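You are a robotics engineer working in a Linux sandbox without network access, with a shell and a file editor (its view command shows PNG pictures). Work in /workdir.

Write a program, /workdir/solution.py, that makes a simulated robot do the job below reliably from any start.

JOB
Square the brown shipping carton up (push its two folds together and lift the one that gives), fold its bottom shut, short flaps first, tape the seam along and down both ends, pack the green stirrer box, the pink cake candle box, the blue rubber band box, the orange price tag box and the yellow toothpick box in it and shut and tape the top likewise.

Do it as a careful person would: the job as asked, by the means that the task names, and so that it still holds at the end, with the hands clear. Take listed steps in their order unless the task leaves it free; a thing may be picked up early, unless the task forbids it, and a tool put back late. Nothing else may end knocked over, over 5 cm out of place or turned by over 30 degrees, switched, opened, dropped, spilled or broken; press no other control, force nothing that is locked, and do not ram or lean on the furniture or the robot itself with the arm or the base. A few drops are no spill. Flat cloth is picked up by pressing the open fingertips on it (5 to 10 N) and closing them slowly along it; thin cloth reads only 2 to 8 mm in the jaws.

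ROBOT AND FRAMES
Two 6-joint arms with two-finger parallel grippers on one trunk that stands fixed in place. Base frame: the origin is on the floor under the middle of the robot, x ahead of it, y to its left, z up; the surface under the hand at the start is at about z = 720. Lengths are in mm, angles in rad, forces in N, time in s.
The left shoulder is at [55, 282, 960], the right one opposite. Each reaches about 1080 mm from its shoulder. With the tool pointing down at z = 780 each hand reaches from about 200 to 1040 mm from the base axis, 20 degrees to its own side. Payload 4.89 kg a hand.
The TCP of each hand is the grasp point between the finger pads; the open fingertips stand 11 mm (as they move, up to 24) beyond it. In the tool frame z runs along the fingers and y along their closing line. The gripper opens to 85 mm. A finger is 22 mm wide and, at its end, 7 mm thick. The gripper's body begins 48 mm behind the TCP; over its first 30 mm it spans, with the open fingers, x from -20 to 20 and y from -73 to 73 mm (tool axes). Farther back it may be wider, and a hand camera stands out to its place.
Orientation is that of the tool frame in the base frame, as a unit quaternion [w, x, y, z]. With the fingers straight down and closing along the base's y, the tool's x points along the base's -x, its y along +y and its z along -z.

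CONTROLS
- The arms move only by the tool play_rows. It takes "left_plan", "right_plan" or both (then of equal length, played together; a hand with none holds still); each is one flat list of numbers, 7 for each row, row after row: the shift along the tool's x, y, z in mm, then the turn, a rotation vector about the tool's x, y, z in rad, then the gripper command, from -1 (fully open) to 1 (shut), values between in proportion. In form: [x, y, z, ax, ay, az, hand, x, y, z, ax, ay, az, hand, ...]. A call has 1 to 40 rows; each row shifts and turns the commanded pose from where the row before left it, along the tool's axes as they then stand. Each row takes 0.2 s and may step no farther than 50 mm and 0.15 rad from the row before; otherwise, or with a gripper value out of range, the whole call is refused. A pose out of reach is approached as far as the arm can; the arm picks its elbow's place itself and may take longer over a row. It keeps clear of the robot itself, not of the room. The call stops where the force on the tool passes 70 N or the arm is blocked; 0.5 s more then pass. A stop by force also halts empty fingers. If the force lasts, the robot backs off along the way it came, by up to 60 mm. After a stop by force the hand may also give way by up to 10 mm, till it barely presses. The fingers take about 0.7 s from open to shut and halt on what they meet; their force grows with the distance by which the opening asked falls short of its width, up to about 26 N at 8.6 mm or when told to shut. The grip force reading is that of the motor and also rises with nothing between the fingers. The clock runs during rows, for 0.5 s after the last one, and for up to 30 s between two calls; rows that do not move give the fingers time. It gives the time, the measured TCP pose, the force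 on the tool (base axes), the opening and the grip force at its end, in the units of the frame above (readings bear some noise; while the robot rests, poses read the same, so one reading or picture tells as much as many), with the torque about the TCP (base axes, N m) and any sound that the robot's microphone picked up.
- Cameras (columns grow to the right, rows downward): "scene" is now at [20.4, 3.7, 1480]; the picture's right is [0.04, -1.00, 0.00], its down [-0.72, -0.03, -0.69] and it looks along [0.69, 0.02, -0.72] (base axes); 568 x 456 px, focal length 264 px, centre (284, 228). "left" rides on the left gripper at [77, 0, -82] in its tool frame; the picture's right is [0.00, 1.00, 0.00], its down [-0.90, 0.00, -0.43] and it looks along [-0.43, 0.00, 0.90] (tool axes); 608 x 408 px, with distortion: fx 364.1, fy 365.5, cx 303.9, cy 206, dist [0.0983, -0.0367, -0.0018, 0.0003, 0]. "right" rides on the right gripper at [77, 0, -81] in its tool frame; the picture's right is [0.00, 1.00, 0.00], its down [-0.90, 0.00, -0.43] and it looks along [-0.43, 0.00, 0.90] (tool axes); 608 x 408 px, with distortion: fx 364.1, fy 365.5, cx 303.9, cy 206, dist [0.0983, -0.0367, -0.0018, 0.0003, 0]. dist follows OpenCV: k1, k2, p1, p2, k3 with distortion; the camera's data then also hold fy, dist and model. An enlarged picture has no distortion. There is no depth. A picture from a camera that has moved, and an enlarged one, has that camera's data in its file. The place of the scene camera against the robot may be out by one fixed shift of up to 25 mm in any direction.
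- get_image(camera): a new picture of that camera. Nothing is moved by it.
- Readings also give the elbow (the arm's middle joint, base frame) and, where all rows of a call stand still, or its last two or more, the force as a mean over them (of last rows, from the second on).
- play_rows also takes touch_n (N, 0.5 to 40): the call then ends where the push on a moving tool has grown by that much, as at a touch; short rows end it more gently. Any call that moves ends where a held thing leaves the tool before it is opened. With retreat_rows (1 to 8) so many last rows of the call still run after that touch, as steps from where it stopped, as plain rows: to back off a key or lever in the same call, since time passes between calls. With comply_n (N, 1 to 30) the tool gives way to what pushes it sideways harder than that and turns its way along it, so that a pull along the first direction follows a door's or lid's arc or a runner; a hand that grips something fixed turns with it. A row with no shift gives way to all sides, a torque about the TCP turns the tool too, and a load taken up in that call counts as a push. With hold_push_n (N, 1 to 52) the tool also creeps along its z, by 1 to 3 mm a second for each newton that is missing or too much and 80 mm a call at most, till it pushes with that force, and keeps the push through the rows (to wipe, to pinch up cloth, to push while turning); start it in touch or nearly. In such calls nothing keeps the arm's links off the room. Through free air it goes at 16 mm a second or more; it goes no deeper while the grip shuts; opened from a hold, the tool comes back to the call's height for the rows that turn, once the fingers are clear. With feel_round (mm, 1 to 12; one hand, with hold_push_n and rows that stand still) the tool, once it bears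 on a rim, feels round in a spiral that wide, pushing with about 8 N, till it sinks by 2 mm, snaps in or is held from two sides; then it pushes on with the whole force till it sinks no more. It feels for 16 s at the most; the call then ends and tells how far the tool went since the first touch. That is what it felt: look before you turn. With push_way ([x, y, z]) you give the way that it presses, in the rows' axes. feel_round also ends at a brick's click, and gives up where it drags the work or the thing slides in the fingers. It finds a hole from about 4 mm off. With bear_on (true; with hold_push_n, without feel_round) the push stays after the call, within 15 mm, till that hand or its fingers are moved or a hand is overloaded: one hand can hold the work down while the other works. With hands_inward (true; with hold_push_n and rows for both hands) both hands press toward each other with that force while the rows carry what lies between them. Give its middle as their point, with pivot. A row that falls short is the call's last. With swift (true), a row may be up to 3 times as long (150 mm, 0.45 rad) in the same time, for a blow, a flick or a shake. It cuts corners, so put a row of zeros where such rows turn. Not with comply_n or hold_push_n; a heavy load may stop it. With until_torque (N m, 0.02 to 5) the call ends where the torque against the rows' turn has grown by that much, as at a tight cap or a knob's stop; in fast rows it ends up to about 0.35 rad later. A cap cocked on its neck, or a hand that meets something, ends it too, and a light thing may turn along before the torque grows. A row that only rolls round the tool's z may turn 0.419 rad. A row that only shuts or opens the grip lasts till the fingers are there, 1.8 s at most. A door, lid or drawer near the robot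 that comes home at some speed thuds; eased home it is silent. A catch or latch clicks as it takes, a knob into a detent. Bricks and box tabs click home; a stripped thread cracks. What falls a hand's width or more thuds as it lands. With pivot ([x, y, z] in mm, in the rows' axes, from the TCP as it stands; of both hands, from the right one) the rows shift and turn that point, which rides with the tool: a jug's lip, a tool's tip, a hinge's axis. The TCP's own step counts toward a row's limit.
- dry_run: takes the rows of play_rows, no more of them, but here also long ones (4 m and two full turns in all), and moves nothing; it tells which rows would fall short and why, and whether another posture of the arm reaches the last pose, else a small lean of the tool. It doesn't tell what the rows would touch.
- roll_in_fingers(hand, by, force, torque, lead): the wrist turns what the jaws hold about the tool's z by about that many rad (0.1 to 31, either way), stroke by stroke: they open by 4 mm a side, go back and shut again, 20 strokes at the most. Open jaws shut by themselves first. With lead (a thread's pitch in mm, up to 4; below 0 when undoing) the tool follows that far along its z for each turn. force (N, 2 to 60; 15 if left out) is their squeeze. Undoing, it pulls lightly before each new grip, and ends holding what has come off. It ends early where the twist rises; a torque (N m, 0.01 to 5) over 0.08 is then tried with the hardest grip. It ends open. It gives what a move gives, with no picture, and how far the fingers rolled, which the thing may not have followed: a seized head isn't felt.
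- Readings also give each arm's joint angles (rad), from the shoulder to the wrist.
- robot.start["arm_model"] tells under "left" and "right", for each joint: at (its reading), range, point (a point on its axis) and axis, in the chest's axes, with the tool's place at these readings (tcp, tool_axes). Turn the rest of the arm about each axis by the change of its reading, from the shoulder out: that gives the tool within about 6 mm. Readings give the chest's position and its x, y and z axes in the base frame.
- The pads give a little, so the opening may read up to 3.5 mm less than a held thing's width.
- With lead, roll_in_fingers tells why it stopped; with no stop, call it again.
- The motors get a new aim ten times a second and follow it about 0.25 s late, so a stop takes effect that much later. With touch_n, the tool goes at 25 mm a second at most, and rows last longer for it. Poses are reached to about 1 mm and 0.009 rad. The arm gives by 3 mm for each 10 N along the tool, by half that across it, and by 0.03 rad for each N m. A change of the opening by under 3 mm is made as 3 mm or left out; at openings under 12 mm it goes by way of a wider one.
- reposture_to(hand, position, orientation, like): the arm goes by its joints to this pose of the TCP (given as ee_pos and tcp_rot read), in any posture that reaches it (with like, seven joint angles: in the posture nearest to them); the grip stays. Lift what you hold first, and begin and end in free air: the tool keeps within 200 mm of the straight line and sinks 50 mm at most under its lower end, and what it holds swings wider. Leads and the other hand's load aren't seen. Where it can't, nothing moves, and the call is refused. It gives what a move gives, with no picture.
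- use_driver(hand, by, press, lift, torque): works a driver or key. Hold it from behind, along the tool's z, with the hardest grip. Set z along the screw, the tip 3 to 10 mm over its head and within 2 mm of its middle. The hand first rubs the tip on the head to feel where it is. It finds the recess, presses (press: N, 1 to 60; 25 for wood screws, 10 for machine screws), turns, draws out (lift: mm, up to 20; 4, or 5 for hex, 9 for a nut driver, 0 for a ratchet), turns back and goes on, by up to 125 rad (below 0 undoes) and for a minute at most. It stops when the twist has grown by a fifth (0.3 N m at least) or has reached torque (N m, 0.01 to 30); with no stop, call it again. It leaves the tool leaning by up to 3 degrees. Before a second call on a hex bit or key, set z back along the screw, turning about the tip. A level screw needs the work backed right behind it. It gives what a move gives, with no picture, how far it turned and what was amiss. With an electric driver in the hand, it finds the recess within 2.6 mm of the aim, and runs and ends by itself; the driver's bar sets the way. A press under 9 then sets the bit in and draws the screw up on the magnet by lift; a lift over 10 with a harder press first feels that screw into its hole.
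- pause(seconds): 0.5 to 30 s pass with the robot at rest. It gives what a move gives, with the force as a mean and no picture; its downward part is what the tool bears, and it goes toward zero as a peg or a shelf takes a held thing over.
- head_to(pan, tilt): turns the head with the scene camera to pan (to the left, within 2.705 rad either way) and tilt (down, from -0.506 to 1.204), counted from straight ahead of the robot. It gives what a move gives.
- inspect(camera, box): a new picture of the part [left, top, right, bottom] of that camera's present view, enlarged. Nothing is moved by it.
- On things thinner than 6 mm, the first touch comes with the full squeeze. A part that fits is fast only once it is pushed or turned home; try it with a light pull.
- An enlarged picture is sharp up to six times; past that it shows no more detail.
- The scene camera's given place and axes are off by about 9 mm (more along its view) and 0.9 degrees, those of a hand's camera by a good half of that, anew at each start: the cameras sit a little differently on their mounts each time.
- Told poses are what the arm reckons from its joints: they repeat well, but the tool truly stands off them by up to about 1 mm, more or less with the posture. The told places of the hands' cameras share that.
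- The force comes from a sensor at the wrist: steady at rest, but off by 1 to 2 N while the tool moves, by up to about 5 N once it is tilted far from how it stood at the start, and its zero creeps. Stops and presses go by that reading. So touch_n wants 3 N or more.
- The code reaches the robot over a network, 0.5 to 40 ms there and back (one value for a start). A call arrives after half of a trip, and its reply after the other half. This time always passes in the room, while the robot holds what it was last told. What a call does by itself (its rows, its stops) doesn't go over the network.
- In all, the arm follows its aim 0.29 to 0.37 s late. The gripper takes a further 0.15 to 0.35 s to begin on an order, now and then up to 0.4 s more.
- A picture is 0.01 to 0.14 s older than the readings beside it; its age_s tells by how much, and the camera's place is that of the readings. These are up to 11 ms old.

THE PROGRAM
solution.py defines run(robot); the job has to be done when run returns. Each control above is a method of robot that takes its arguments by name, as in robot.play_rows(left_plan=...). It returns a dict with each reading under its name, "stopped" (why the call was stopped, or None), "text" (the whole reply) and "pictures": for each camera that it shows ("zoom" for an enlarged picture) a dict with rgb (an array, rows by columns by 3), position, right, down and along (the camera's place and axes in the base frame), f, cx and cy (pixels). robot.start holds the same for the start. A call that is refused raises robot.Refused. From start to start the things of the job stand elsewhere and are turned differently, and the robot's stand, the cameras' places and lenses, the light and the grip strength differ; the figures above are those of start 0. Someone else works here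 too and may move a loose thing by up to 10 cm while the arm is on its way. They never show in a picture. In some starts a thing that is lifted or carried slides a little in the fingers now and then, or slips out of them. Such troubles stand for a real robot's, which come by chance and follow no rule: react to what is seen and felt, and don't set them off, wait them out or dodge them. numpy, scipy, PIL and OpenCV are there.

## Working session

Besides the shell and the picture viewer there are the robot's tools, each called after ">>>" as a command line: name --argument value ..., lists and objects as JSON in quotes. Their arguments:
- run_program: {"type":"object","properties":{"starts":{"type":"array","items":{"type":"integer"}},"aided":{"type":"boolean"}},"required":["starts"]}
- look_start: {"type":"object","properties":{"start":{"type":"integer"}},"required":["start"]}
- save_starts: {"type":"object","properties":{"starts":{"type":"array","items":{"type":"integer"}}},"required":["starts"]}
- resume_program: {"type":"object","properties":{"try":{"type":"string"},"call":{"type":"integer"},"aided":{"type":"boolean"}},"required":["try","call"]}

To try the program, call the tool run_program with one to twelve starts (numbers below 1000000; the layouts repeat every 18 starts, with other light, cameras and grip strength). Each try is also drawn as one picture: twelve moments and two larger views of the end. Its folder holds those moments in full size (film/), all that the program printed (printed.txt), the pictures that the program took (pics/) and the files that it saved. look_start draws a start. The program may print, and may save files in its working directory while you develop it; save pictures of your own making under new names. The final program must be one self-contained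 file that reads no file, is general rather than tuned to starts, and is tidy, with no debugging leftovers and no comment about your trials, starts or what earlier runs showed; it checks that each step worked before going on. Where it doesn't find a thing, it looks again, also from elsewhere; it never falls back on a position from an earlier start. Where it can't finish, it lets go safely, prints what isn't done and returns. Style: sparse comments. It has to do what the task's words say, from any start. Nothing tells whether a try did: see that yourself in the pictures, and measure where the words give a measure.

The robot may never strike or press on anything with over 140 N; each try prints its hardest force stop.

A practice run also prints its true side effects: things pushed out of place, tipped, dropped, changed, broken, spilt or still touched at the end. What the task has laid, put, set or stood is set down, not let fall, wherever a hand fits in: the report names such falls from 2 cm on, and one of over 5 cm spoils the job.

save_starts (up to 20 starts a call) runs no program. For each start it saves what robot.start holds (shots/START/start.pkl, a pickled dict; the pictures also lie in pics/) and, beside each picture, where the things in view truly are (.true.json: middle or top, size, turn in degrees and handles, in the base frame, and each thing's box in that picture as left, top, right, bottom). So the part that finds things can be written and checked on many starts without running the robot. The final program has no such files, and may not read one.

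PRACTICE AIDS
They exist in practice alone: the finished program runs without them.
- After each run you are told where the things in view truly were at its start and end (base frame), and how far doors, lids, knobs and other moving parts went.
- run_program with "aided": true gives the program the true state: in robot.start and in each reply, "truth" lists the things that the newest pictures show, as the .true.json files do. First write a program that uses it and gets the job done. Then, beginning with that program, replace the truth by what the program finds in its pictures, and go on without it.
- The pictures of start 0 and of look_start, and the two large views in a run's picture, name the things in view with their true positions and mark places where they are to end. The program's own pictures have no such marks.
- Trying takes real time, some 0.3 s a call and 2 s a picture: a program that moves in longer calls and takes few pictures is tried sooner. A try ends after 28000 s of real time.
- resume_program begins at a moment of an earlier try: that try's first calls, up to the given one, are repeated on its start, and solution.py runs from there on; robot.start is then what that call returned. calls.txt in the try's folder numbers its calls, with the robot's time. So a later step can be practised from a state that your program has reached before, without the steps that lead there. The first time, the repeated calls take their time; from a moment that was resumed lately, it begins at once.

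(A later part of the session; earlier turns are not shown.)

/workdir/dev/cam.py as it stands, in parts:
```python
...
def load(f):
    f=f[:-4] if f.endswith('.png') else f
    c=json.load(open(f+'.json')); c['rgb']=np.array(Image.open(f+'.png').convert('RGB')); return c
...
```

```bash
cd /workdir; cat dev/truth.py dev/main.py dev/cam.py dev/mont.py dev/l.sh
```

```text
np.set_printoptions(precision=1, suppress=True, linewidth=200)
BOX=[215,140,385,290]
def log(*a): print('%.0f'%JOB.arms.now['t'],*a)
REC=[]
def dump():
    import pickle; pickle.dump(REC,open('rec.pkl','wb'))
def truth(robot,cam='scene',tag=None,box=None):
    r=robot.inspect(camera='scene',box=box or BOX) if cam=='scene' else robot.get_image(camera=cam)
    T=r.get('truth',[]); T=T['things'] if isinstance(T,dict) else T
    if tag and 'pictures' in r:
        p=dict(next(iter(r['pictures'].values()))); p['rgb']=cv2.imencode('.png',p['rgb'])[1]
        REC.append(dict(tag=tag,cam=cam,pic=p,truth=T,t=JOB.arms.now['t'],poses={h:JOB.arms.pose(h) for h in HANDS}))
    return {t['name'].replace('brown shipping ',''):t for t in T}
def note(job,*names):
    T=truth(job.arms.robot,tag='note'); s=[]
    if 'carton inside' not in T and 'carton' in T: s.append('fw %s y%.0f t%s'%([int(v) for v in T['carton']['centre']],T['carton']['yaw'],T['carton']['tilt']))
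    if 'carton inside' in T: s.append('in %s y%.0f'%([int(v) for v in T['carton inside']['top']],T['carton inside']['yaw']))
    for k,t in T.items():
        if 'now' in t and (abs(t['now'])>4) and k not in('carton right wall','carton back wall'): s.append('%s %.0f'%(''.join(w[0] for w in k.split()[1:]),t['now']))
        if any(n in k for n in names): s.append('%s %s y%.0f t%s'%(k[:6],[int(v) for v in t['centre']],t['yaw'],t['tilt']))
    return '| '+'; '.join(s)
def look(job,cam): truth(job.arms.robot,cam,tag='look',box=[255,170,345,290])
KNOWN=[([665.0, -302.0, 625.0, 222.0], [{'name': 'long goods board', 'centre': [750.0, 222.0, 730.0], 'yaw': -90.0}, {'name': 'short goods board', 'centre': [713.0, -304.0, 726.0], 'yaw': -93.0}, {'name': 'red tape gun', 'centre': [758, -478, 749], 'yaw': 8}]), ([747.0, -362.0, 722.0, 189.0], [{'name': 'short goods board', 'centre': [795.0, -368.0, 726.0], 'yaw': -97.0}, {'name': 'red tape gun', 'centre': [843.0, -517.0, 749.0], 'yaw': 3.0}]), ([628.0, -307.0, 623.0, 222.0], [{'name': 'long goods board', 'centre': [748.0, 217.0, 730.0], 'yaw': -92.0}, {'name': 'short goods board', 'centre': [676.0, -306.0, 726.0], 'yaw': -88.0}, {'name': 'red tape gun', 'centre': [760.0, -473.0, 749.0], 'yaw': 10.0}]), ([622.0, -316.0, 618.0, 225.0], [{'name': 'long goods board', 'centre': [742.0, 217.0, 730.0], 'yaw': -94.0}, {'name': 'short goods board', 'centre': [670.0, -311.0, 726.0], 'yaw': -84.0}, {'name': 'red tape gun', 'centre': [753.0, -475.0, 749.0], 'yaw': 10.0}]), ([739.0, -396.0, 709.0, 123.0], [{'name': 'long goods board', 'centre': [834.0, 118.0, 730.0], 'yaw': -92.0}, {'name': 'short goods board', 'centre': [787.0, -398.0, 726.0], 'yaw': -92.0}, {'name': 'red tape gun', 'centre': [849.0, -576.0, 749.0], 'yaw': 4.0}]), ([663.0, -301.0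, 675.0, 222.0], [{'name': 'long goods board', 'centre': [800.0, 222.0, 730.0], 'yaw': -90.0}, {'name': 'short goods board', 'centre': [711.0, -303.0, 726.0], 'yaw': -93.0}]), ([657.0, -324.0, 615.0, 234.0], [{'name': 'long goods board', 'centre': [752.0, 211.0, 730.0], 'yaw': -86.0}, {'name': 'short goods board', 'centre': [705.0, -321.0, 726.0], 'yaw': -87.0}]), ([699.0, -315.0, 668.0, 237.0], [{'name': 'long goods board', 'centre': [793.0, 229.0, 730.0], 'yaw': -93.0}, {'name': 'short goods board', 'centre': [747.0, -309.0, 726.0], 'yaw': -83.0}]), ([726.0, -352.0, 661.0, 172.0], [{'name': 'short goods board', 'centre': [774.0, -355.0, 726.0], 'yaw': -94.0}]), ([737.0, -314.0, 713.0, 224.0], [{'name': 'long goods board', 'centre': [850.0, 222.0, 730.0], 'yaw': -90.0}, {'name': 'short goods board', 'centre': [785.0, -317.0, 726.0], 'yaw': -94.0}]), ([645.0, -313.0, 626.0, 227.0], [{'name': 'long goods board', 'centre': [751.0, 224.0, 730.0], 'yaw': -91.0}, {'name': 'short goods board', 'centre': [693.0, -313.0, 726.0], 'yaw': -89.0}]), ([721.0, -302.0, 672.0, 233.0], [{'name': 'long goods board', 'centre': [796.0, 218.0, 730.0], 'yaw': -97.0}, {'name': 'short goods board', 'centre': [768.0, -308.0, 726.0], 'yaw': -97.0}]), ([755.0, -320.0, 708.0, 220.0], [{'name': 'short goods board', 'centre': [803.0, -318.0, 726.0], 'yaw': -88.0}]), ([750.0, -327.0, 725.0, 222.0], [{'name': 'long goods board', 'centre': [850.0, 222.0, 730.0], 'yaw': -90.0}, {'name': 'short goods board', 'centre': [798.0, -329.0, 726.0], 'yaw': -92.0}]), ([670.0, -315.0, 611.0, 241.0], [{'name': 'long goods board', 'centre': [750.0, 222.0, 730.0], 'yaw': -90.0}, {'name': 'short goods board', 'centre': [717.0, -320.0, 726.0], 'yaw': -96.0}, {'name': 'red tape gun', 'centre': [748.0, -485.0, 749.0], 'yaw':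 8.0}]), ([655.0, -398.0, 609.0, 152.0], [{'name': 'long goods board', 'centre': [747.0, 112.0, 730.0], 'yaw': -92.0}, {'name': 'short goods board', 'centre': [703.0, -401.0, 726.0], 'yaw': -92.0}, {'name': 'red tape gun', 'centre': [760.0, -573.0, 749.0], 'yaw': 10.0}]), ([674.0, -376.0, 662.0, 178.0], [{'name': 'long goods board', 'centre': [787.0, 175.0, 730.0], 'yaw': -92.0}, {'name': 'short goods board', 'centre': [722.0, -377.0, 726.0], 'yaw': -92.0}, {'name': 'red tape gun', 'centre': [804.0, -539.0, 749.0], 'yaw': 10.0}]), ([715.0, -319.0, 673.0, 216.0], [{'name': 'long goods board', 'centre': [798.0, 220.0, 730.0], 'yaw': -88.0}, {'name': 'short goods board', 'centre': [763.0, -318.0, 726.0], 'yaw': -89.0}])]
class Eyes:
    def __init__(s,robot,arms):
        s.robot=robot; s.T0=None
        if robot.start.get('t',1)==0: robot.head_to(pan=0.,tilt=0.8)
    def find(s,name,*cams):
        for c in cams:
            T=truth(s.robot,c,tag=name)
            if s.T0 is None:
                key=[v for n in ('yellow','green') for k,t in T.items() if n in k for v in t['centre'][:2]]
                s.T0=min(KNOWN,key=lambda k:np.linalg.norm(V(*k[0])-key))[1] if len(key)==4 else KNOWN[0][1]
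            for k,t in T.items():
                if (k==name if name=='carton' else name in k): return t
        for t in s.T0:
            if name in t['name']: return t
        raise Trouble('no '+name)
    def flat(s):
        t=s.find('carton','scene','left','right'); f=Frame(t['centre'][:2]+[720],t['yaw']+90); return Frame(f(0,-70),f.yaw)
    def gun(s):
        t=s.find('gun','right')
        log('gun at',t['centre'],t['yaw'])
        return Frame(t['centre'],t['yaw'])
    def thing(s,name,hand):
        t=s.find(name,hand,'scene'); return Frame(t['centre'],t['yaw'])
    def box(s,z):
        T=truth(s.robot,tag='box')
        if 'carton inside' in T: t=T['carton inside']; return Frame(t['top'][:2]+[z],wrap(t['yaw']))
        t=T['carton']; f=Frame(t['centre'][:2]+[z],wrap(t['yaw'])); o=f(0,-71.75)
        if 'carton back wall' in T: o[:2]=(f.o[:2]+T['carton back wall']['centre'][:2])/2
        return Frame(o,f.yaw)
    def roller(s,box,pose):
        t=s.find('gun','left','scene','right'); log('gun seen',t['centre'],t.get('tilt'))
        if 'tilt' not in t: return 0
        pass; tilt=t['tilt']-90
        return box.local(V(*t['centre']))[1]+141.5*sin(tilt)
    def flap(s):
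        return s.find('back top flap','scene')['now']
    def check_shut(s):
        T=truth(s.robot); a=[t['now'] for k,t in T.items() if 'flap' in k and k.split()[1] in('front','back') and t['centre'][2]>800]
        if a and min(a)<70: raise Trouble('not shut')


def run(robot):
    global JOB
    JOB=j=Job(robot); a=j.arms; e=j.eyes
    try:
        a.move(left=(V(660,300,1170),DOWN,OPEN),right=(V(660,-260,1170),DOWN,OPEN))
        truth(robot,tag='wide',box=[150,110,450,330])
        t=e.find('long goods','scene','left'); j.long=Frame(t['centre'],t['yaw']+90)
        t=e.find('short goods','scene','right'); j.short=Frame(t['centre'],t['yaw']+90)
        j.edge=j.long.o[0]-199; j.lane=max(-118,(j.long.o[1]-75+j.short.o[1]+55)/2)
        a.move(left=looking_at(j.long(0,-60),DOWN,380),right=looking_at(j.short(20,40),DOWN,380))
        for h in HANDS: truth(robot,h,tag='v1')
        a.move(left=looking_at(j.long(-30,-40),flat_side('left'),380),right=looking_at(j.short(10,70),flat_side('right'),340))
        for h in HANDS: truth(robot,h,tag='v2')
        corner=j.short(-90,55); y=max(corner[1],j.short(50,55)[1])+179
        goal=Frame((corner[0]+12,y,720),0)
        for i in range(3):
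            flat=e.flat(); d=goal.o-flat.o; log('flat',d,flat.yaw)
            if abs(d[0])<5 and abs(d[1])<3 and abs(flat.yaw)<1.5: break
            j.slide_flat(flat,Frame(goal.o+d*0.08,-0.2*flat.yaw))
        tube=j.square(e.flat())
        x=np.clip(700,j.edge+100,j.edge+140); y=j.lane
        at=lambda z:Frame((x,y,720+z),0)
        j.tumble(tube,at(OPEN_END),HALF_X+SKIN,OPEN_END)
        j.park(); box=e.box(720+OPEN_END); log('box',box.o,box.yaw,x,y)
        if abs(box.yaw)>10 or abs(box.o[1]-y)>30: raise Trouble('lost')
        j.shut(box,0); j.take_gun(); j.tape(e.box(720+OPEN_END)); j.put_gun()
        j.park(); j.tumble(e.box(720+OPEN_END),at(HALF_X+SKIN),OPEN_END,HALF_X+SKIN)
        j.tumble(at(HALF_X+SKIN),at(SHUT_END),HALF_X+SKIN,SHUT_END,-60); j.park()
        j.spread(e.box(720+SHUT_END))
        j.pack(e.box(720+SHUT_END))
        box=e.box(720+SHUT_END); log('box',box.o,box.yaw,x,y)
        j.gather(box); j.shut(e.box(720+SHUT_END),e.flap()); j.take_gun(); j.tape(e.box(720+SHUT_END)); j.put_gun()
    except Trouble as t:
        import traceback; print(traceback.format_exc()[-900:]); note(j)
    dump(); print('\n'*5+' '*3000)
import numpy as np, json, cv2
from PIL import Image
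def load(f):
    f=f[:-4] if f.endswith('.png') else f
    c=json.load(open(f+'.json')); c['rgb']=np.array(Image.open(f+'.png').convert('RGB')); return c
def proj(c,P):
    P=np.asarray(P,float)-np.array(c['position']); z=P@np.array(c['along'])
    x=P@np.array(c['right'])/z; y=P@np.array(c['down'])/z
    if c.get('dist') is not None:
        k1,k2,p1,p2,k3=c['dist']; r2=x*x+y*y; k=1+r2*(k1+r2*(k2+r2*k3))
        x,y=x*k+2*p1*x*y+p2*(r2+2*x*x), y*k+p1*(r2+2*y*y)+2*p2*x*y
    return np.stack([c['cx']+c['f']*x,c['cy']+c.get('fy',c['f'])*y],-1)
def ray(c,u,v):
    K=np.array([[c['f'],0,c['cx']],[0,c.get('fy',c['f']),c['cy']],[0,0,1]])
    x,y=cv2.undistortPoints(np.array([[[u,v]]],float),K,np.array(c.get('dist',[0]*5),float))[0,0]
    return np.array(c['along'])+x*np.array(c['right'])+y*np.array(c['down'])
def back(c,u,v,z):
    d=ray(c,u,v); p=np.array(c['position']); return p+d*(z-p[2])/d[2]
def rect(c,o,ex,ey,xr,yr,s=3,grid=10):
    X,Y=np.meshgrid(np.arange(xr[0],xr[1],1/s),np.arange(yr[1],yr[0],-1/s))
    uv=proj(c,np.array(o)+X[...,None]*np.array(ex)+Y[...,None]*np.array(ey)).astype(np.float32)
    im=cv2.remap(c['rgb'],uv[...,0]-.5,uv[...,1]-.5,cv2.INTER_CUBIC)
    if grid:
        o2=im.copy()
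        for x in range(int(np.ceil(xr[0]/grid))*grid,xr[1],grid):
            u=int((x-xr[0])*s); cv2.line(o2,(u,0),(u,im.shape[0]),(0,255,255) if x%(5*grid)==0 else (200,200,200),1)
        for y in range(int(np.ceil(yr[0]/grid))*grid,yr[1],grid):
            v=int((yr[1]-y)*s); cv2.line(o2,(0,v),(im.shape[1],v),(0,255,255) if y%(5*grid)==0 else (200,200,200),1)
        im=cv2.addWeighted(im,.75,o2,.25,0)
        for x in range(int(np.ceil(xr[0]/grid/5))*grid*5,xr[1],grid*5): cv2.putText(im,str(x),(int((x-xr[0])*s),12),0,.4,(0,255,255))
        for y in range(int(np.ceil(yr[0]/grid/5))*grid*5,yr[1],grid*5): cv2.putText(im,str(y),(0,int((yr[1]-y)*s)),0,.4,(0,255,255))
    return im
import sys
from PIL import Image, ImageDraw
# usage: mont.py out cols width files...
out,cols,w=sys.argv[1],int(sys.argv[2]),int(sys.argv[3]); fs=sys.argv[4:]
ims=[Image.open(f).convert('RGB') for f in fs]
ims=[i.resize((w,int(i.height*w/i.width)),Image.LANCZOS) for i in ims]
h=max(i.height for i in ims); rows=(len(ims)+cols-1)//cols
W=Image.new('RGB',(w*cols,h*rows))
for k,(i,f) in enumerate(zip(ims,fs)):
    ImageDraw.Draw(i).text((3,3),f.split('/')[-1][:-4],fill=(0,255,255))
    W.paste(i,((k%cols)*w,(k//cols)*h))
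W.save(out)
#!/bin/bash
# l.sh [dir] [tail]: print a try's log
cd /workdir; d=${1:-$(ls -d runs/* | tail -1)}; date +%T; echo $d; grep -v '^ *$' $d/printed.txt | cut -c1-${CW:-190} | tail -${2:-70}; ls $d/pics | grep png | grep -v ^000 | tr '\n' ' ' | tail -c 600
```

```bash
cd /workdir; ls runs/027_start0 runs/027_start0/film; python3 - <<'E'
import pickle
for s in (0,4,15):
    R=pickle.load(open(f'runs/027_start{s}/rec.pkl','rb'))
    print(s,len(R),[(i,r['tag'],r['cam'][0],int(r['t'])) for i,r in enumerate(R) if r['tag']!='note'])
E
cat dev/check.py dev/fake.py; cat start0/pics/000_scene.json
```

```text
runs/027_start0:
calls.txt
film
film.png
pics
printed.txt
rec.pkl
solution.py

runs/027_start0/film:
00_0s.png
01_25s.png
02_56s.png
03_81s.png
04_106s.png
05_133s.png
06_158s.png
07_203s.png
08_253s.png
09_313s.png
10_388s.png
11_459s.png
0 82 [(0, 'wide', 's', 2), (1, 'long goods', 's', 2), (2, 'long goods', 'l', 2), (3, 'short goods', 's', 2), (4, 'v1', 'l', 4), (5, 'v1', 'r', 4), (6, 'v2', 'l', 7), (7, 'v2', 'r', 7), (8, 'carton', 's', 7), (9, 'carton', 's', 16), (10, 'carton', 's', 21), (11, 'carton', 's', 21), (23, 'box', 's', 81), (37, 'gun', 'r', 124), (38, 'box', 's', 133), (39, 'gun', 'l', 134), (41, 'look', 's', 185), (42, 'box', 's', 199), (45, 'box', 's', 227), (48, 'box', 's', 236), (49, 'green', 'l', 238), (51, 'pink', 'l', 258), (53, 'blue', 'r', 279), (55, 'orange', 'l', 297), (57, 'yellow', 'r', 314), (59, 'box', 's', 329), (62, 'box', 's', 341), (63, 'back top flap', 's', 341), (77, 'gun', 'r', 385), (78, 'box', 's', 394), (79, 'gun', 'l', 396), (81, 'look', 's', 448)]
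4 81 [(0, 'wide', 's', 3), (1, 'long goods', 's', 3), (2, 'long goods', 'l', 3), (3, 'short goods', 's', 3), (4, 'short goods', 'r', 3), (5, 'v1', 'l', 5), (6, 'v1', 'r', 5), (7, 'v2', 'l', 8), (8, 'v2', 'r', 8), (9, 'carton', 's', 8), (10, 'carton', 's', 18), (11, 'carton', 's', 18), (23, 'box', 's', 77), (37, 'gun', 'r', 118), (38, 'box', 's', 128), (39, 'gun', 'l', 130), (41, 'look', 's', 180), (42, 'box', 's', 194), (45, 'box', 's', 221), (48, 'box', 's', 230), (49, 'green', 'l', 232), (51, 'pink', 'l', 249), (53, 'blue', 'r', 270), (55, 'orange', 'l', 289), (57, 'yellow', 'r', 307), (59, 'box', 's', 325), (62, 'box', 's', 337), (63, 'back top flap', 's', 337), (77, 'gun', 'r', 380), (78, 'box', 's', 391), (79, 'gun', 'l', 393)]
15 82 [(0, 'wide', 's', 3), (1, 'long goods', 's', 3), (2, 'long goods', 'l', 3), (3, 'short goods', 's', 3), (4, 'short goods', 'r', 3), (5, 'v1', 'l', 6), (6, 'v1', 'r', 6), (7, 'v2', 'l', 10), (8, 'v2', 'r', 10), (9, 'carton', 's', 10), (10, 'carton', 's', 20), (11, 'carton', 's', 20), (23, 'box', 's', 79), (37, 'gun', 'r', 121), (38, 'box', 's', 131), (39, 'gun', 'l', 134), (41, 'look', 's', 180), (42, 'box', 's', 194), (45, 'box', 's', 223), (48, 'box', 's', 233), (49, 'green', 'l', 235), (51, 'pink', 'l', 254), (53, 'blue', 'r', 275), (55, 'orange', 'l', 295), (57, 'yellow', 'r', 312), (59, 'box', 's', 330), (62, 'box', 's', 342), (63, 'back top flap', 's', 342), (77, 'gun', 'r', 387), (78, 'box', 's', 397), (79, 'gun', 'l', 398), (81, 'look', 's', 448)]
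exec(open('/workdir/dev/fake.py').read())
src=''.join(open('/workdir/dev/%s.py'%f).read() for f in ('core','job','truth','main'))
open('/workdir/solution.py','w').write(src)
for n in map(int,sys.argv[1:]):
    F=Fake(n); T={}
    for f in glob.glob('/workdir/shots/%d/pics/*.true.json'%n):
        for t in json.load(open(f))['things']: T[t['name']]=t
    M={}; exec(compile(src.replace('if i or abs(force - push) < 1.5','if 1').replace('off += give','off += 0*give').replace('abs(missing) < 2','1'),'job','exec'),M)
    g=[t for k,t in T.items() if 'green' in k][0]
    T.setdefault('long goods board',{'centre':[g['centre'][0]+125,g['centre'][1],730],'yaw':-90})
    sh=T['short goods board']['centre']
    T.setdefault('red tape gun',{'centre':[sh[0]+50,sh[1]-170,749],'yaw':6})
    F.edge=T['long goods board']['centre'][0]-199; F.wall=T['red tape gun']['centre'][1]-205
    def find(s,name,*c):
        if 'flap' in name: return {'now':-25}
        if name=='inside':
            j=M['JOB']; return {'top':[np.clip(700,j.edge+100,j.edge+140),j.lane],'yaw':0}
        return [t for k,t in T.items() if (k=='brown shipping carton' if name=='carton' else name in k)][0]
    M['Eyes'].find=find; M['Eyes'].box=lambda s,z:M['Frame'](find(s,'inside')['top']+[z],0); M['Eyes'].roller=lambda *a:0; M['look']=lambda *a:0; M['Eyes'].check_shut=lambda s:0; M['note']=lambda *a:''; M['truth']=M['dump']=lambda *a,**k:0; M['log']=lambda *a:None
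    def sl(s,flat,goal,f=M['Job'].slide_flat):
        f(s,flat,goal); T['brown shipping carton']={'centre':list(goal(0,70)),'yaw':goal.yaw-90}
    M['Job'].slide_flat=sl; M['print']=lambda x:print(x.strip()) if x.strip() else None
    M['run'](F); G={}
    for (kind,h,fn),v in F.bad.items():
        k=(fn.split(':')[0],kind,h[0]); 
        if k not in G or v<G[k][0]: G[k]=(v,fn.split(':')[1])
    print(('== %d edge %d t %.0f: '%(n,F.edge,F.t)+'; '.join('%s:%s %s %s %.3g'%(k[0],v[1],k[1],k[2],v[0]) for k,v in G.items()))[:520])
# offline stand-in robot: kinematics only, reports joint margins along the program's path
import pickle,json,glob,sys
exec(open('/workdir/dev/base.py').read()); exec(open('/workdir/dev/kin.py').read())
import os; DEBUG=os.environ.get('DBG')
class Fake:
    class Refused(Exception): pass
    def __init__(s,n):
        s.start=S=pickle.load(open('/workdir/shots/%d/start.pkl'%n,'rb')); s.t=0
        s.arm={h:Arm(S['arm_model'][h],np.array(S['chest position'])) for h in HANDS}
        s.q={h:s.arm[h].q0.copy() for h in HANDS}
        s.p={h:(np.array(S[h+'_ee_pos']),q2R(S[h+'_tcp_rot'])) for h in HANDS}; s.g={h:85 for h in HANDS}
        s.bad={}
    def reply(s,stopped=None):
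        r={'t':s.t,'stopped':stopped,'text':''}
        for h in HANDS:
            x,y,z,w=Rot.from_matrix(s.p[h][1]).as_quat(); q=s.q[h]
            r.update({h+'_ee_pos':list(s.p[h][0]),h+'_tcp_rot':[w,x,y,z],h+'_contact_force':[0,0,0],h+'_finger_gap':s.g[h],h+'_joint angles':[q[0],q[1],0,*q[2:]]})
        return r
    def head_to(s,**k): return s.reply()
    def pause(s,seconds): s.t+=seconds; return s.reply()
    def flag(s,kind,h,val):
        f=sys._getframe(2); names=[]
        while f:
            if f.f_code.co_filename=='job' and f.f_code.co_name not in('play','move','go','both','settle','grip','<module>'): names.append('%s:%d'%(f.f_code.co_name,f.f_lineno))
            f=f.f_back
        k=(kind,h,names[0] if names else '?'); s.bad[k]=min(s.bad.get(k,1e9),val)
    def play_rows(s,touch_n=None,**plans):
        n=len(next(iter(plans.values())))//7
        if touch_n: n=max(1,int(n*0.55))
        for i in range(n):
            pts={}
            for k,rows in plans.items():
                h=k[:-5]; r=np.array(rows[7*i:7*i+7]); p,R=s.p[h]
                assert np.linalg.norm(r[:3])<=50 and np.linalg.norm(r[3:6])<=0.15 and abs(r[6])<=1,r
                s.p[h]=(p+R@r[:3],R@Rot.from_rotvec(r[3:6]).as_matrix()); s.g[h]=(1-r[6])*42.5
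                A=s.arm[h]; q,e=A.ik(s.q[h],*s.p[h]); st=np.abs(q-s.q[h]).max(); s.q[h]=q
                m=np.minimum(q-A.lim[:,0],A.lim[:,1]-q)
                if e>1: s.flag('reach',h,-e)
                elif q[2]<0.35: s.flag('stretch',h,q[2])
                m[2]=A.lim[2,1]-q[2]
                if m.min()<0.15: s.flag('limit q%d'%(m.argmin()+1),h,m.min())
                if st>0.45: s.flag('fast',h,-st)
                if abs(q[4])<0.25: s.flag('wrist',h,abs(q[4]))
            W={}
            for h in HANDS:
                p,R,pt,ax=s.arm[h].fk(s.q[h]); w2=p-242*R[:,2]
                if h=='right':
                    m=max(np.hypot(max(0,pt[2][0]-(s.edge-497)),max(0,1378-pt[2][2]))-60,pt[2][1]-s.wall-250)
                    if m<10: s.flag('shelf',h,m); s.el=(pt[2].astype(int),p.astype(int)); DEBUG and print(s.el,int(m))
                W[h]=np.array([p-110*R[:,2],p-170*R[:,2],w2,pt[4],(pt[4]+w2)/2,pt[3]])
                if W[h][2:,2].min()<795 and W[h][2+W[h][2:,2].argmin(),0]>s.edge-50: s.flag('low',h,W[h][2:,2].min())
            d=np.linalg.norm(W['left'][:,None]-W['right'][None],axis=2).min()
            if d<118: s.flag('close','both',d)
            y=W['right'][5]
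            if y[1]-s.wall<(125 if 930<y[2]<1090 else 75): s.flag('wall','right',y[1]-s.wall)
        s.t+=0.2*n+0.5
        return s.reply('stopped in row %d: changed by as much as was asked'%n if touch_n else None)
{"position": [20.4, 3.7, 1480.0], "right": [0.0352, -0.9994, 0.0], "down": [-0.7219, -0.0254, -0.6916], "along": [0.6911, 0.0243, -0.7223], "f": 264.3, "cx": 284.0, "cy": 228.0, "age_s": 0.017}
```

```bash
cd /workdir; cat > dev/rec.py <<'E'
import pickle,cv2,numpy as np
def load(d):
    R=pickle.load(open('/workdir/runs/%s/rec.pkl'%d,'rb'))
    for r in R: r['pic']['rgb']=cv2.imdecode(r['pic']['rgb'],1)
    return R
def sheet(ims,cols,w,out='/tmp/m.png'):
    ims=[cv2.resize(i,(w,int(i.shape[0]*w/i.shape[1])),interpolation=cv2.INTER_AREA if i.shape[1]>w else cv2.INTER_CUBIC) for i in ims]
    h=max(i.shape[0] for i in ims); W=np.zeros((h*((len(ims)+cols-1)//cols),w*cols,3),np.uint8)
    for k,i in enumerate(ims): W[(k//cols)*h:(k//cols)*h+i.shape[0],(k%cols)*w:(k%cols+1)*w]=i
    cv2.imwrite(out,W[...,::-1])
E
python3 - <<'E'
import sys; sys.path.insert(0,'dev')
from rec import *
A=load('027_start0'); B=load('027_start15'); C=load('027_start4')
print({k:(v if k!='rgb' else v.shape) for k,v in A[41]['pic'].items()})
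sheet([A[41]['pic']['rgb'],A[81]['pic']['rgb'],B[41]['pic']['rgb'],B[81]['pic']['rgb'],C[41]['pic']['rgb'],A[45]['pic']['rgb']],3,520)
E
```

```text
{'position': array([ 2.1400e+01, -1.0000e-01,  1.4808e+03]), 'right': array([ 7.e-04, -1.e+00, -1.e-04]), 'down': array([-7.171e-01, -4.000e-04, -6.970e-01]), 'along': array([ 6.970e-01,  6.000e-04, -7.171e-01]), 'f': 1004.3, 'cx': 223.2, 'cy': 220.4, 'age_s': 0.037, 'rgb': (456, 568, 3)}
```

View /tmp/m.png

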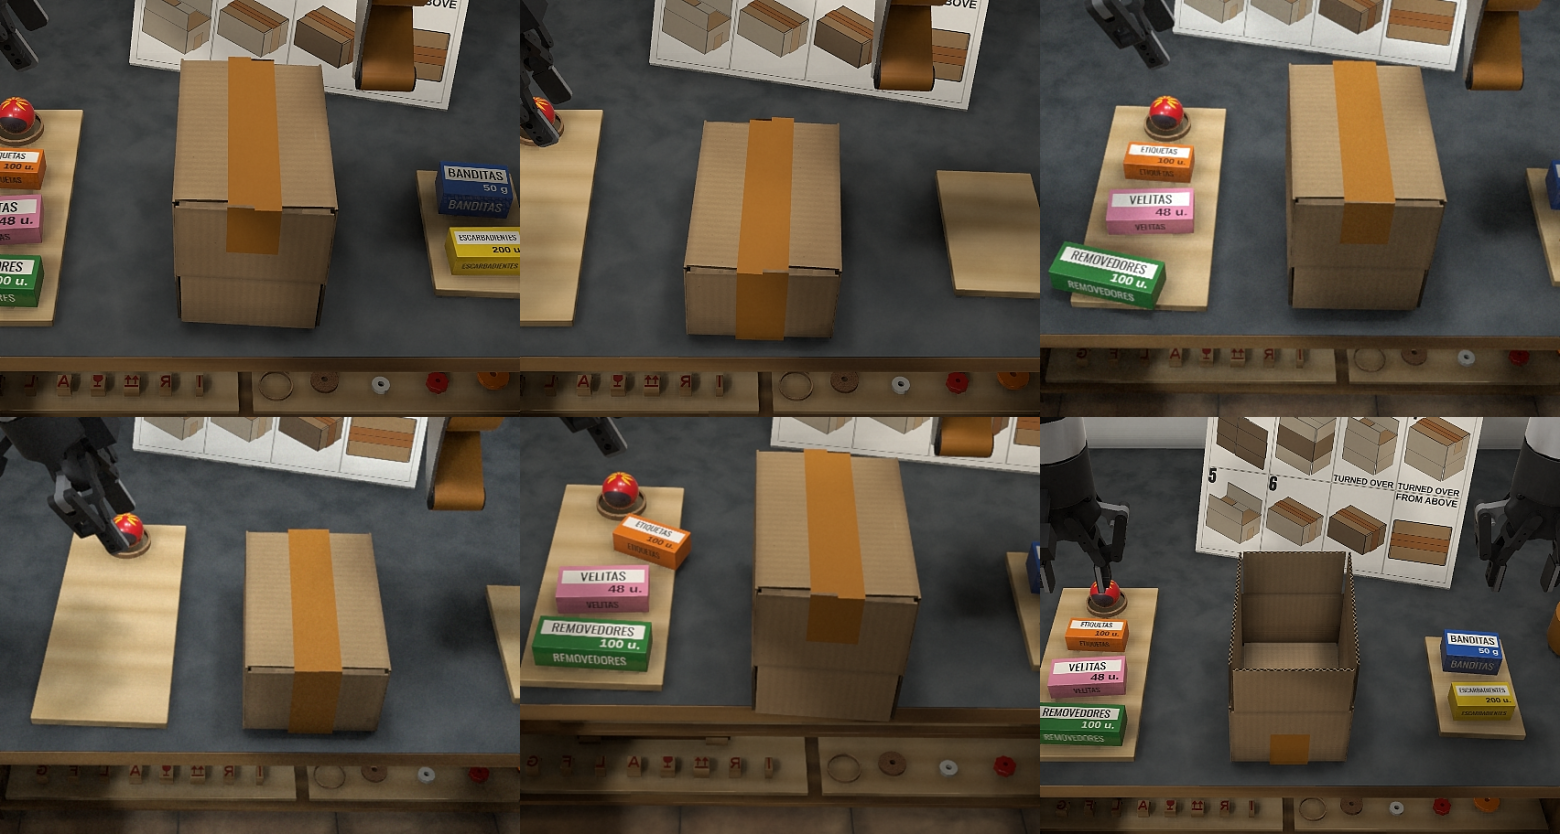

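```bash
cd /workdir; python3 - <<'E'
import sys; sys.path.insert(0,'dev')
from rec import *
A=load('027_start0')
print({k:(v if k!='rgb' else v.shape) for k,v in A[2]['pic'].items()})
sheet([A[i]['pic']['rgb'] for i in (0,2,4,5,6,7,37,39,49)],3,560)
E
```

```text
{'position': array([ 582.3,  299.9, 1251.8]), 'right': array([-7.e-04,  1.e+00, -2.e-04]), 'down': array([9.023e-01, 7.000e-04, 4.310e-01]), 'along': array([ 0.431 ,  0.    , -0.9023]), 'f': 364.1, 'cx': 303.9, 'cy': 206.0, 'fy': 365.5, 'dist': array([ 0.0983, -0.0367, -0.0018,  0.0003,  0.    ]), 'model': 'radial', 'age_s': 0.025, 'rgb': (408, 608, 3)}
```

View /tmp/m.png

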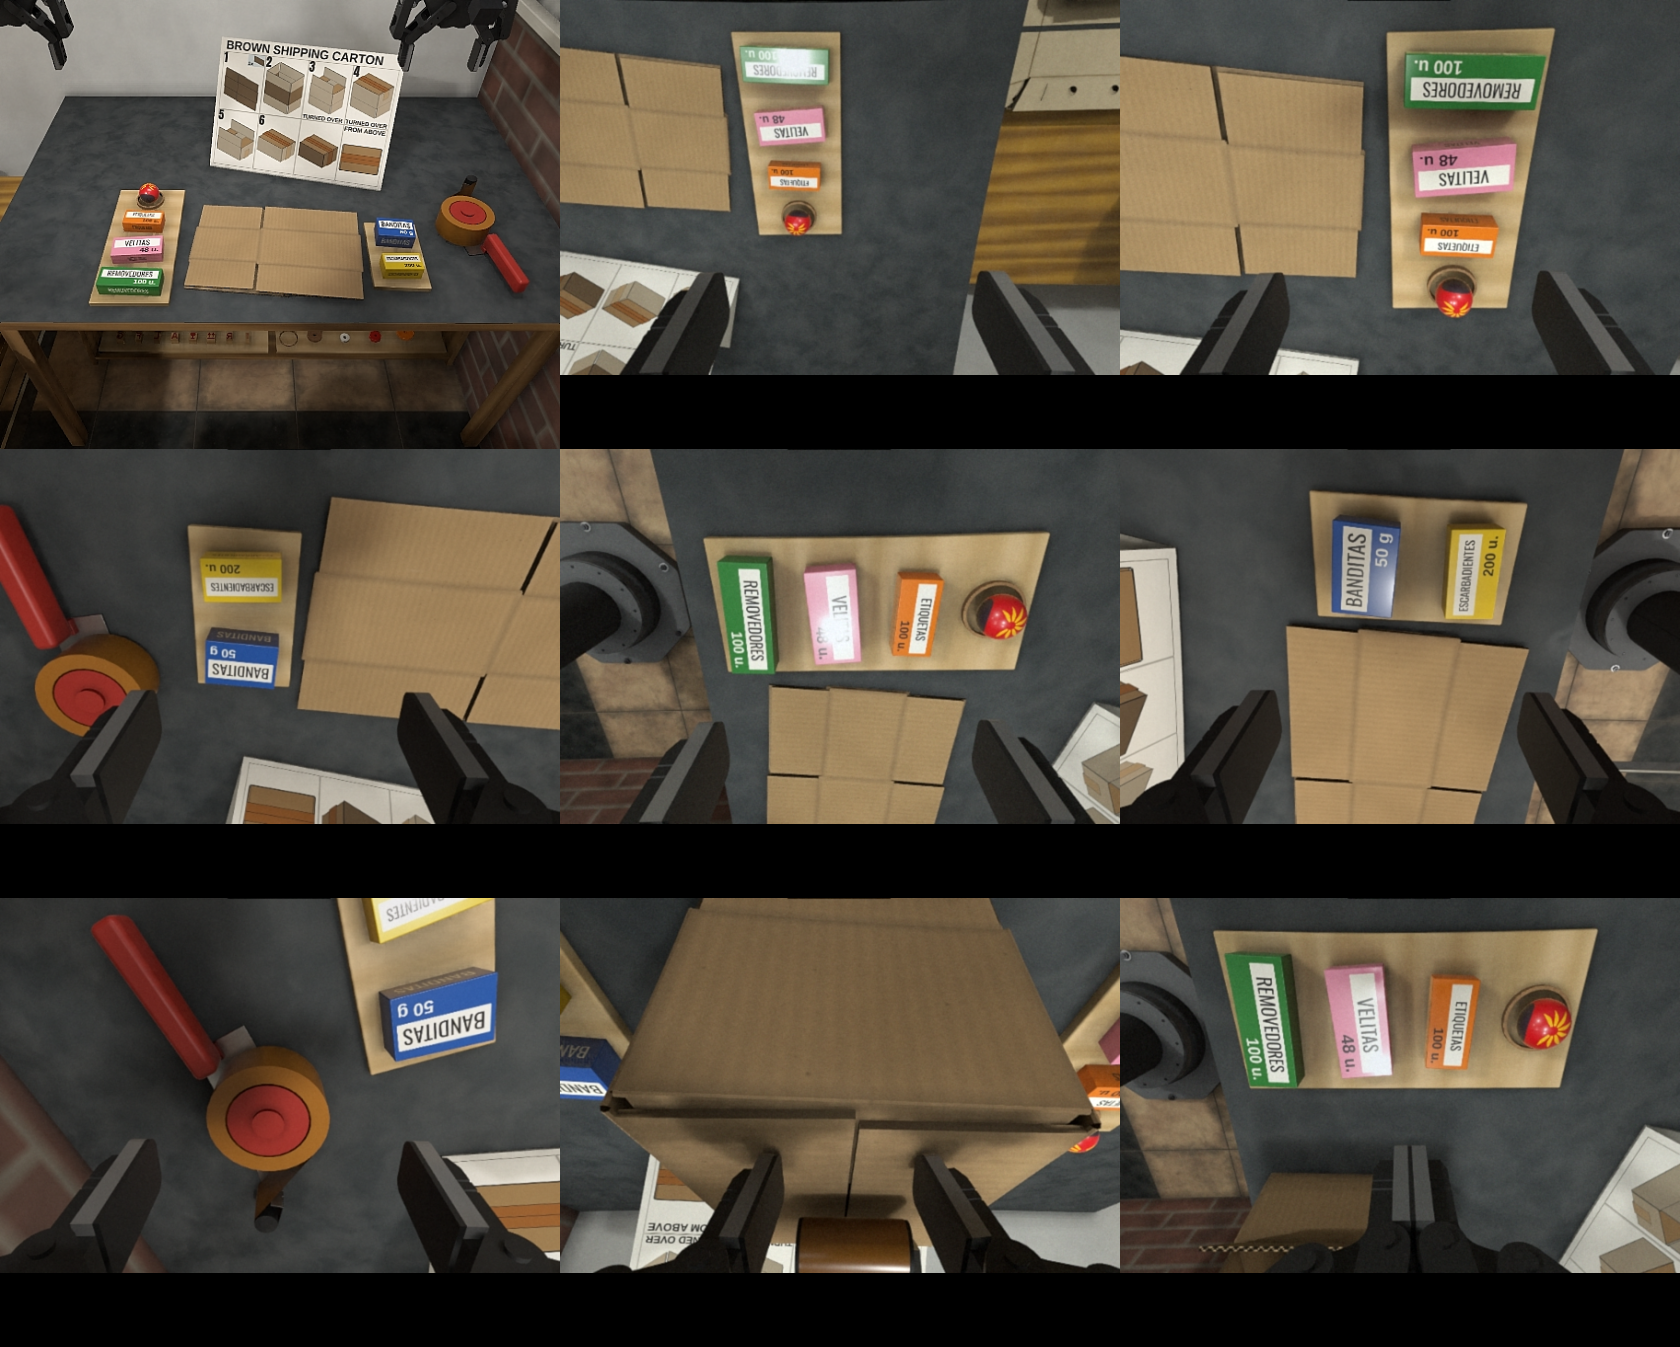

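```bash
cd /workdir; python3 - <<'E'
import sys; sys.path.insert(0,'dev')
from rec import *
A=load('027_start15')
sheet([A[i]['pic']['rgb'] for i in (22,23,38,42,43,45,59,62,78)],3,560)
E
grep -v '^ *$' runs/027_start0/printed.txt | sed -n '/spread/,/gather/p' | cut -c1-200
```

```text
234 spread [-1.3 -1.3  5.7] [1.8 0.8 4.4] | in [688, -51, 728] y-2; ftf -97; btf -95; fbf 90; bbf 90; lw 87
236 spread | in [688, -51, 728] y-2; ftf -48; btf -47; lw 87; fbf 90; bbf 90
244 green gap 44.4
252 green down [ 1.2  0.4 -0.4] [-0.7  0.3  1.3]
257 green | in [688, -51, 728] y-2; green  [727, -52, 742] y-92 t0; btf -47; ftf -48; lw 87; bbf 90
263 pink gap 49.2
273 pink down [-0.2  0.3  0.8] [-0.1  0.3  0.8]
278 pink | in [683, -51, 728] y-2; pink c [649, -50, 740] y-92 t0; btf -47; ftf -48; lw 87; bbf 90
284 blue gap 51.2
292 blue down [ 0.7  1.  17.5] [1.5 0.1 1.4]
297 blue | in [675, -51, 728] y-2; blue r [689, -51, 753] y-92 t41; ftf -48; btf -47
303 orange gap 39.2
309 orange down [-0.4 -0.   7.7] [-0.5  0.6  0.6]
314 orange | in [680, -49, 728] y-3; orange [733, -52, 771] y-92 t0; ftf -48; btf -47
320 yellow gap 41.2
325 yellow down [ 0.5 -0.2 12.8] [ 0.6  0.4 -1.2]
330 yellow | in [680, -49, 728] y-3; yellow [642, -49, 768] y-92 t0; ftf -48; btf -47
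330 box [680.  -49.  772.8] -3.0 691.0 -51.0
335 gather [-0.9  1.8  1.2] [ 1.  -1.9 -0.1] | in [680, -49, 728] y-3; btf 5; ftf 6; lw 87; bbf 90; fbf 90
```

View /tmp/m.png

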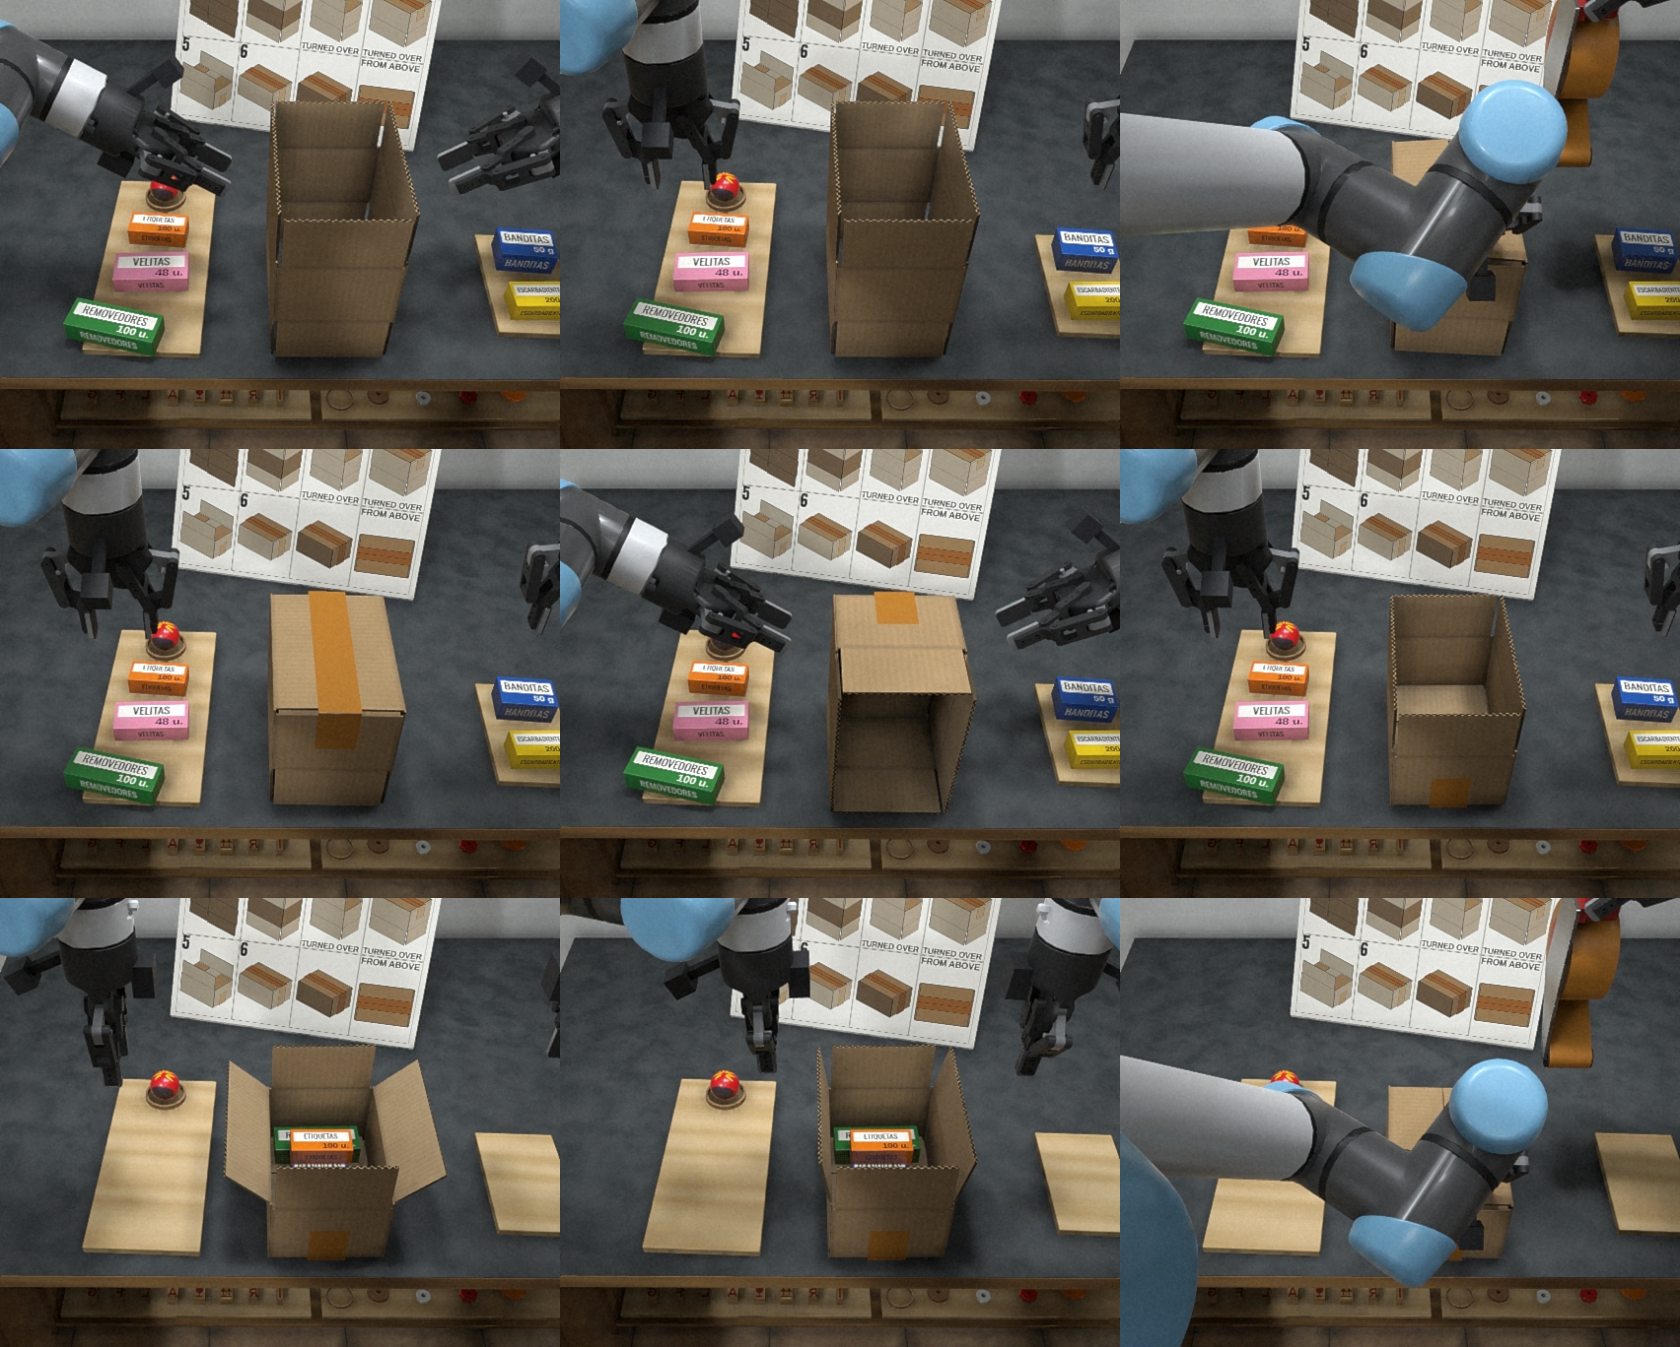

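```bash
cd /workdir; python3 - <<'E'
import json,glob,collections
S=collections.defaultdict(set)
for n in range(18):
    for f in glob.glob(f'shots/{n}/pics/*.true.json'):
        for t in json.load(open(f))['things']:
            S[t['name']].add((tuple(t.get('size',[])),t['centre'][2] if 'centre' in t else None,t.get('tilt')))
for k,v in S.items(): print(k,sorted(v,key=str)[:8])
E
python3 dev/mont.py /tmp/m.png 6 280 $(for n in $(seq 0 17); do ls shots/$n/pics/*scene.png; done)
```

```text
brown shipping carton [((210.0, 101.0, 4.0), 722.0, 0)]
green stirrer box [((118.0, 45.0, 30.0), 747.0, 0)]
brown shipping carton inside [((198.0, 128.0), None, None)]
pink cake candle box [((100.0, 50.0, 26.0), 745.0, 0)]
blue rubber band box [((75.0, 52.0, 34.0), 749.0, 0)]
orange price tag box [((82.0, 40.0, 28.0), 744.0, 13), ((82.0, 40.0, 28.0), 744.0, 14), ((82.0, 40.0, 28.0), 746.0, 0)]
yellow toothpick box [((75.0, 42.0, 30.0), 747.0, 0)]
long goods board [((150.0, 330.0, 20.0), 730.0, 0)]
short goods board [((110.0, 180.0, 12.0), 726.0, 0)]
brown shipping carton right bottom flap [((), 724.0, None)]
brown shipping carton back wall [((), 731.0, None)]
brown shipping carton back bottom flap [((), 731.0, None)]
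rubber ball [((45.0, 45.0, 45.0), 754.0, 0)]
brown shipping carton back top flap [((), 731.0, None)]
brown shipping carton left bottom flap [((), 728.0, None)]
brown shipping carton left wall [((), 728.0, None)]
red tape gun [((307.0, 125.0, 58.0), 749.0, 0)]
brown shipping carton right wall [((), 724.0, None)]
brown shipping carton front bottom flap [((), 722.0, None)]
brown shipping carton right top flap [((), 724.0, None)]
lid front flap [((), 617.0, None), ((), 621.0, None), ((), 625.0, None), ((), 630.0, None), ((), 634.0, None), ((), 639.0, None), ((), 644.0, None)]
brown shipping carton left top flap [((), 728.0, None)]
brown shipping carton front top flap [((), 722.0, None)]
```

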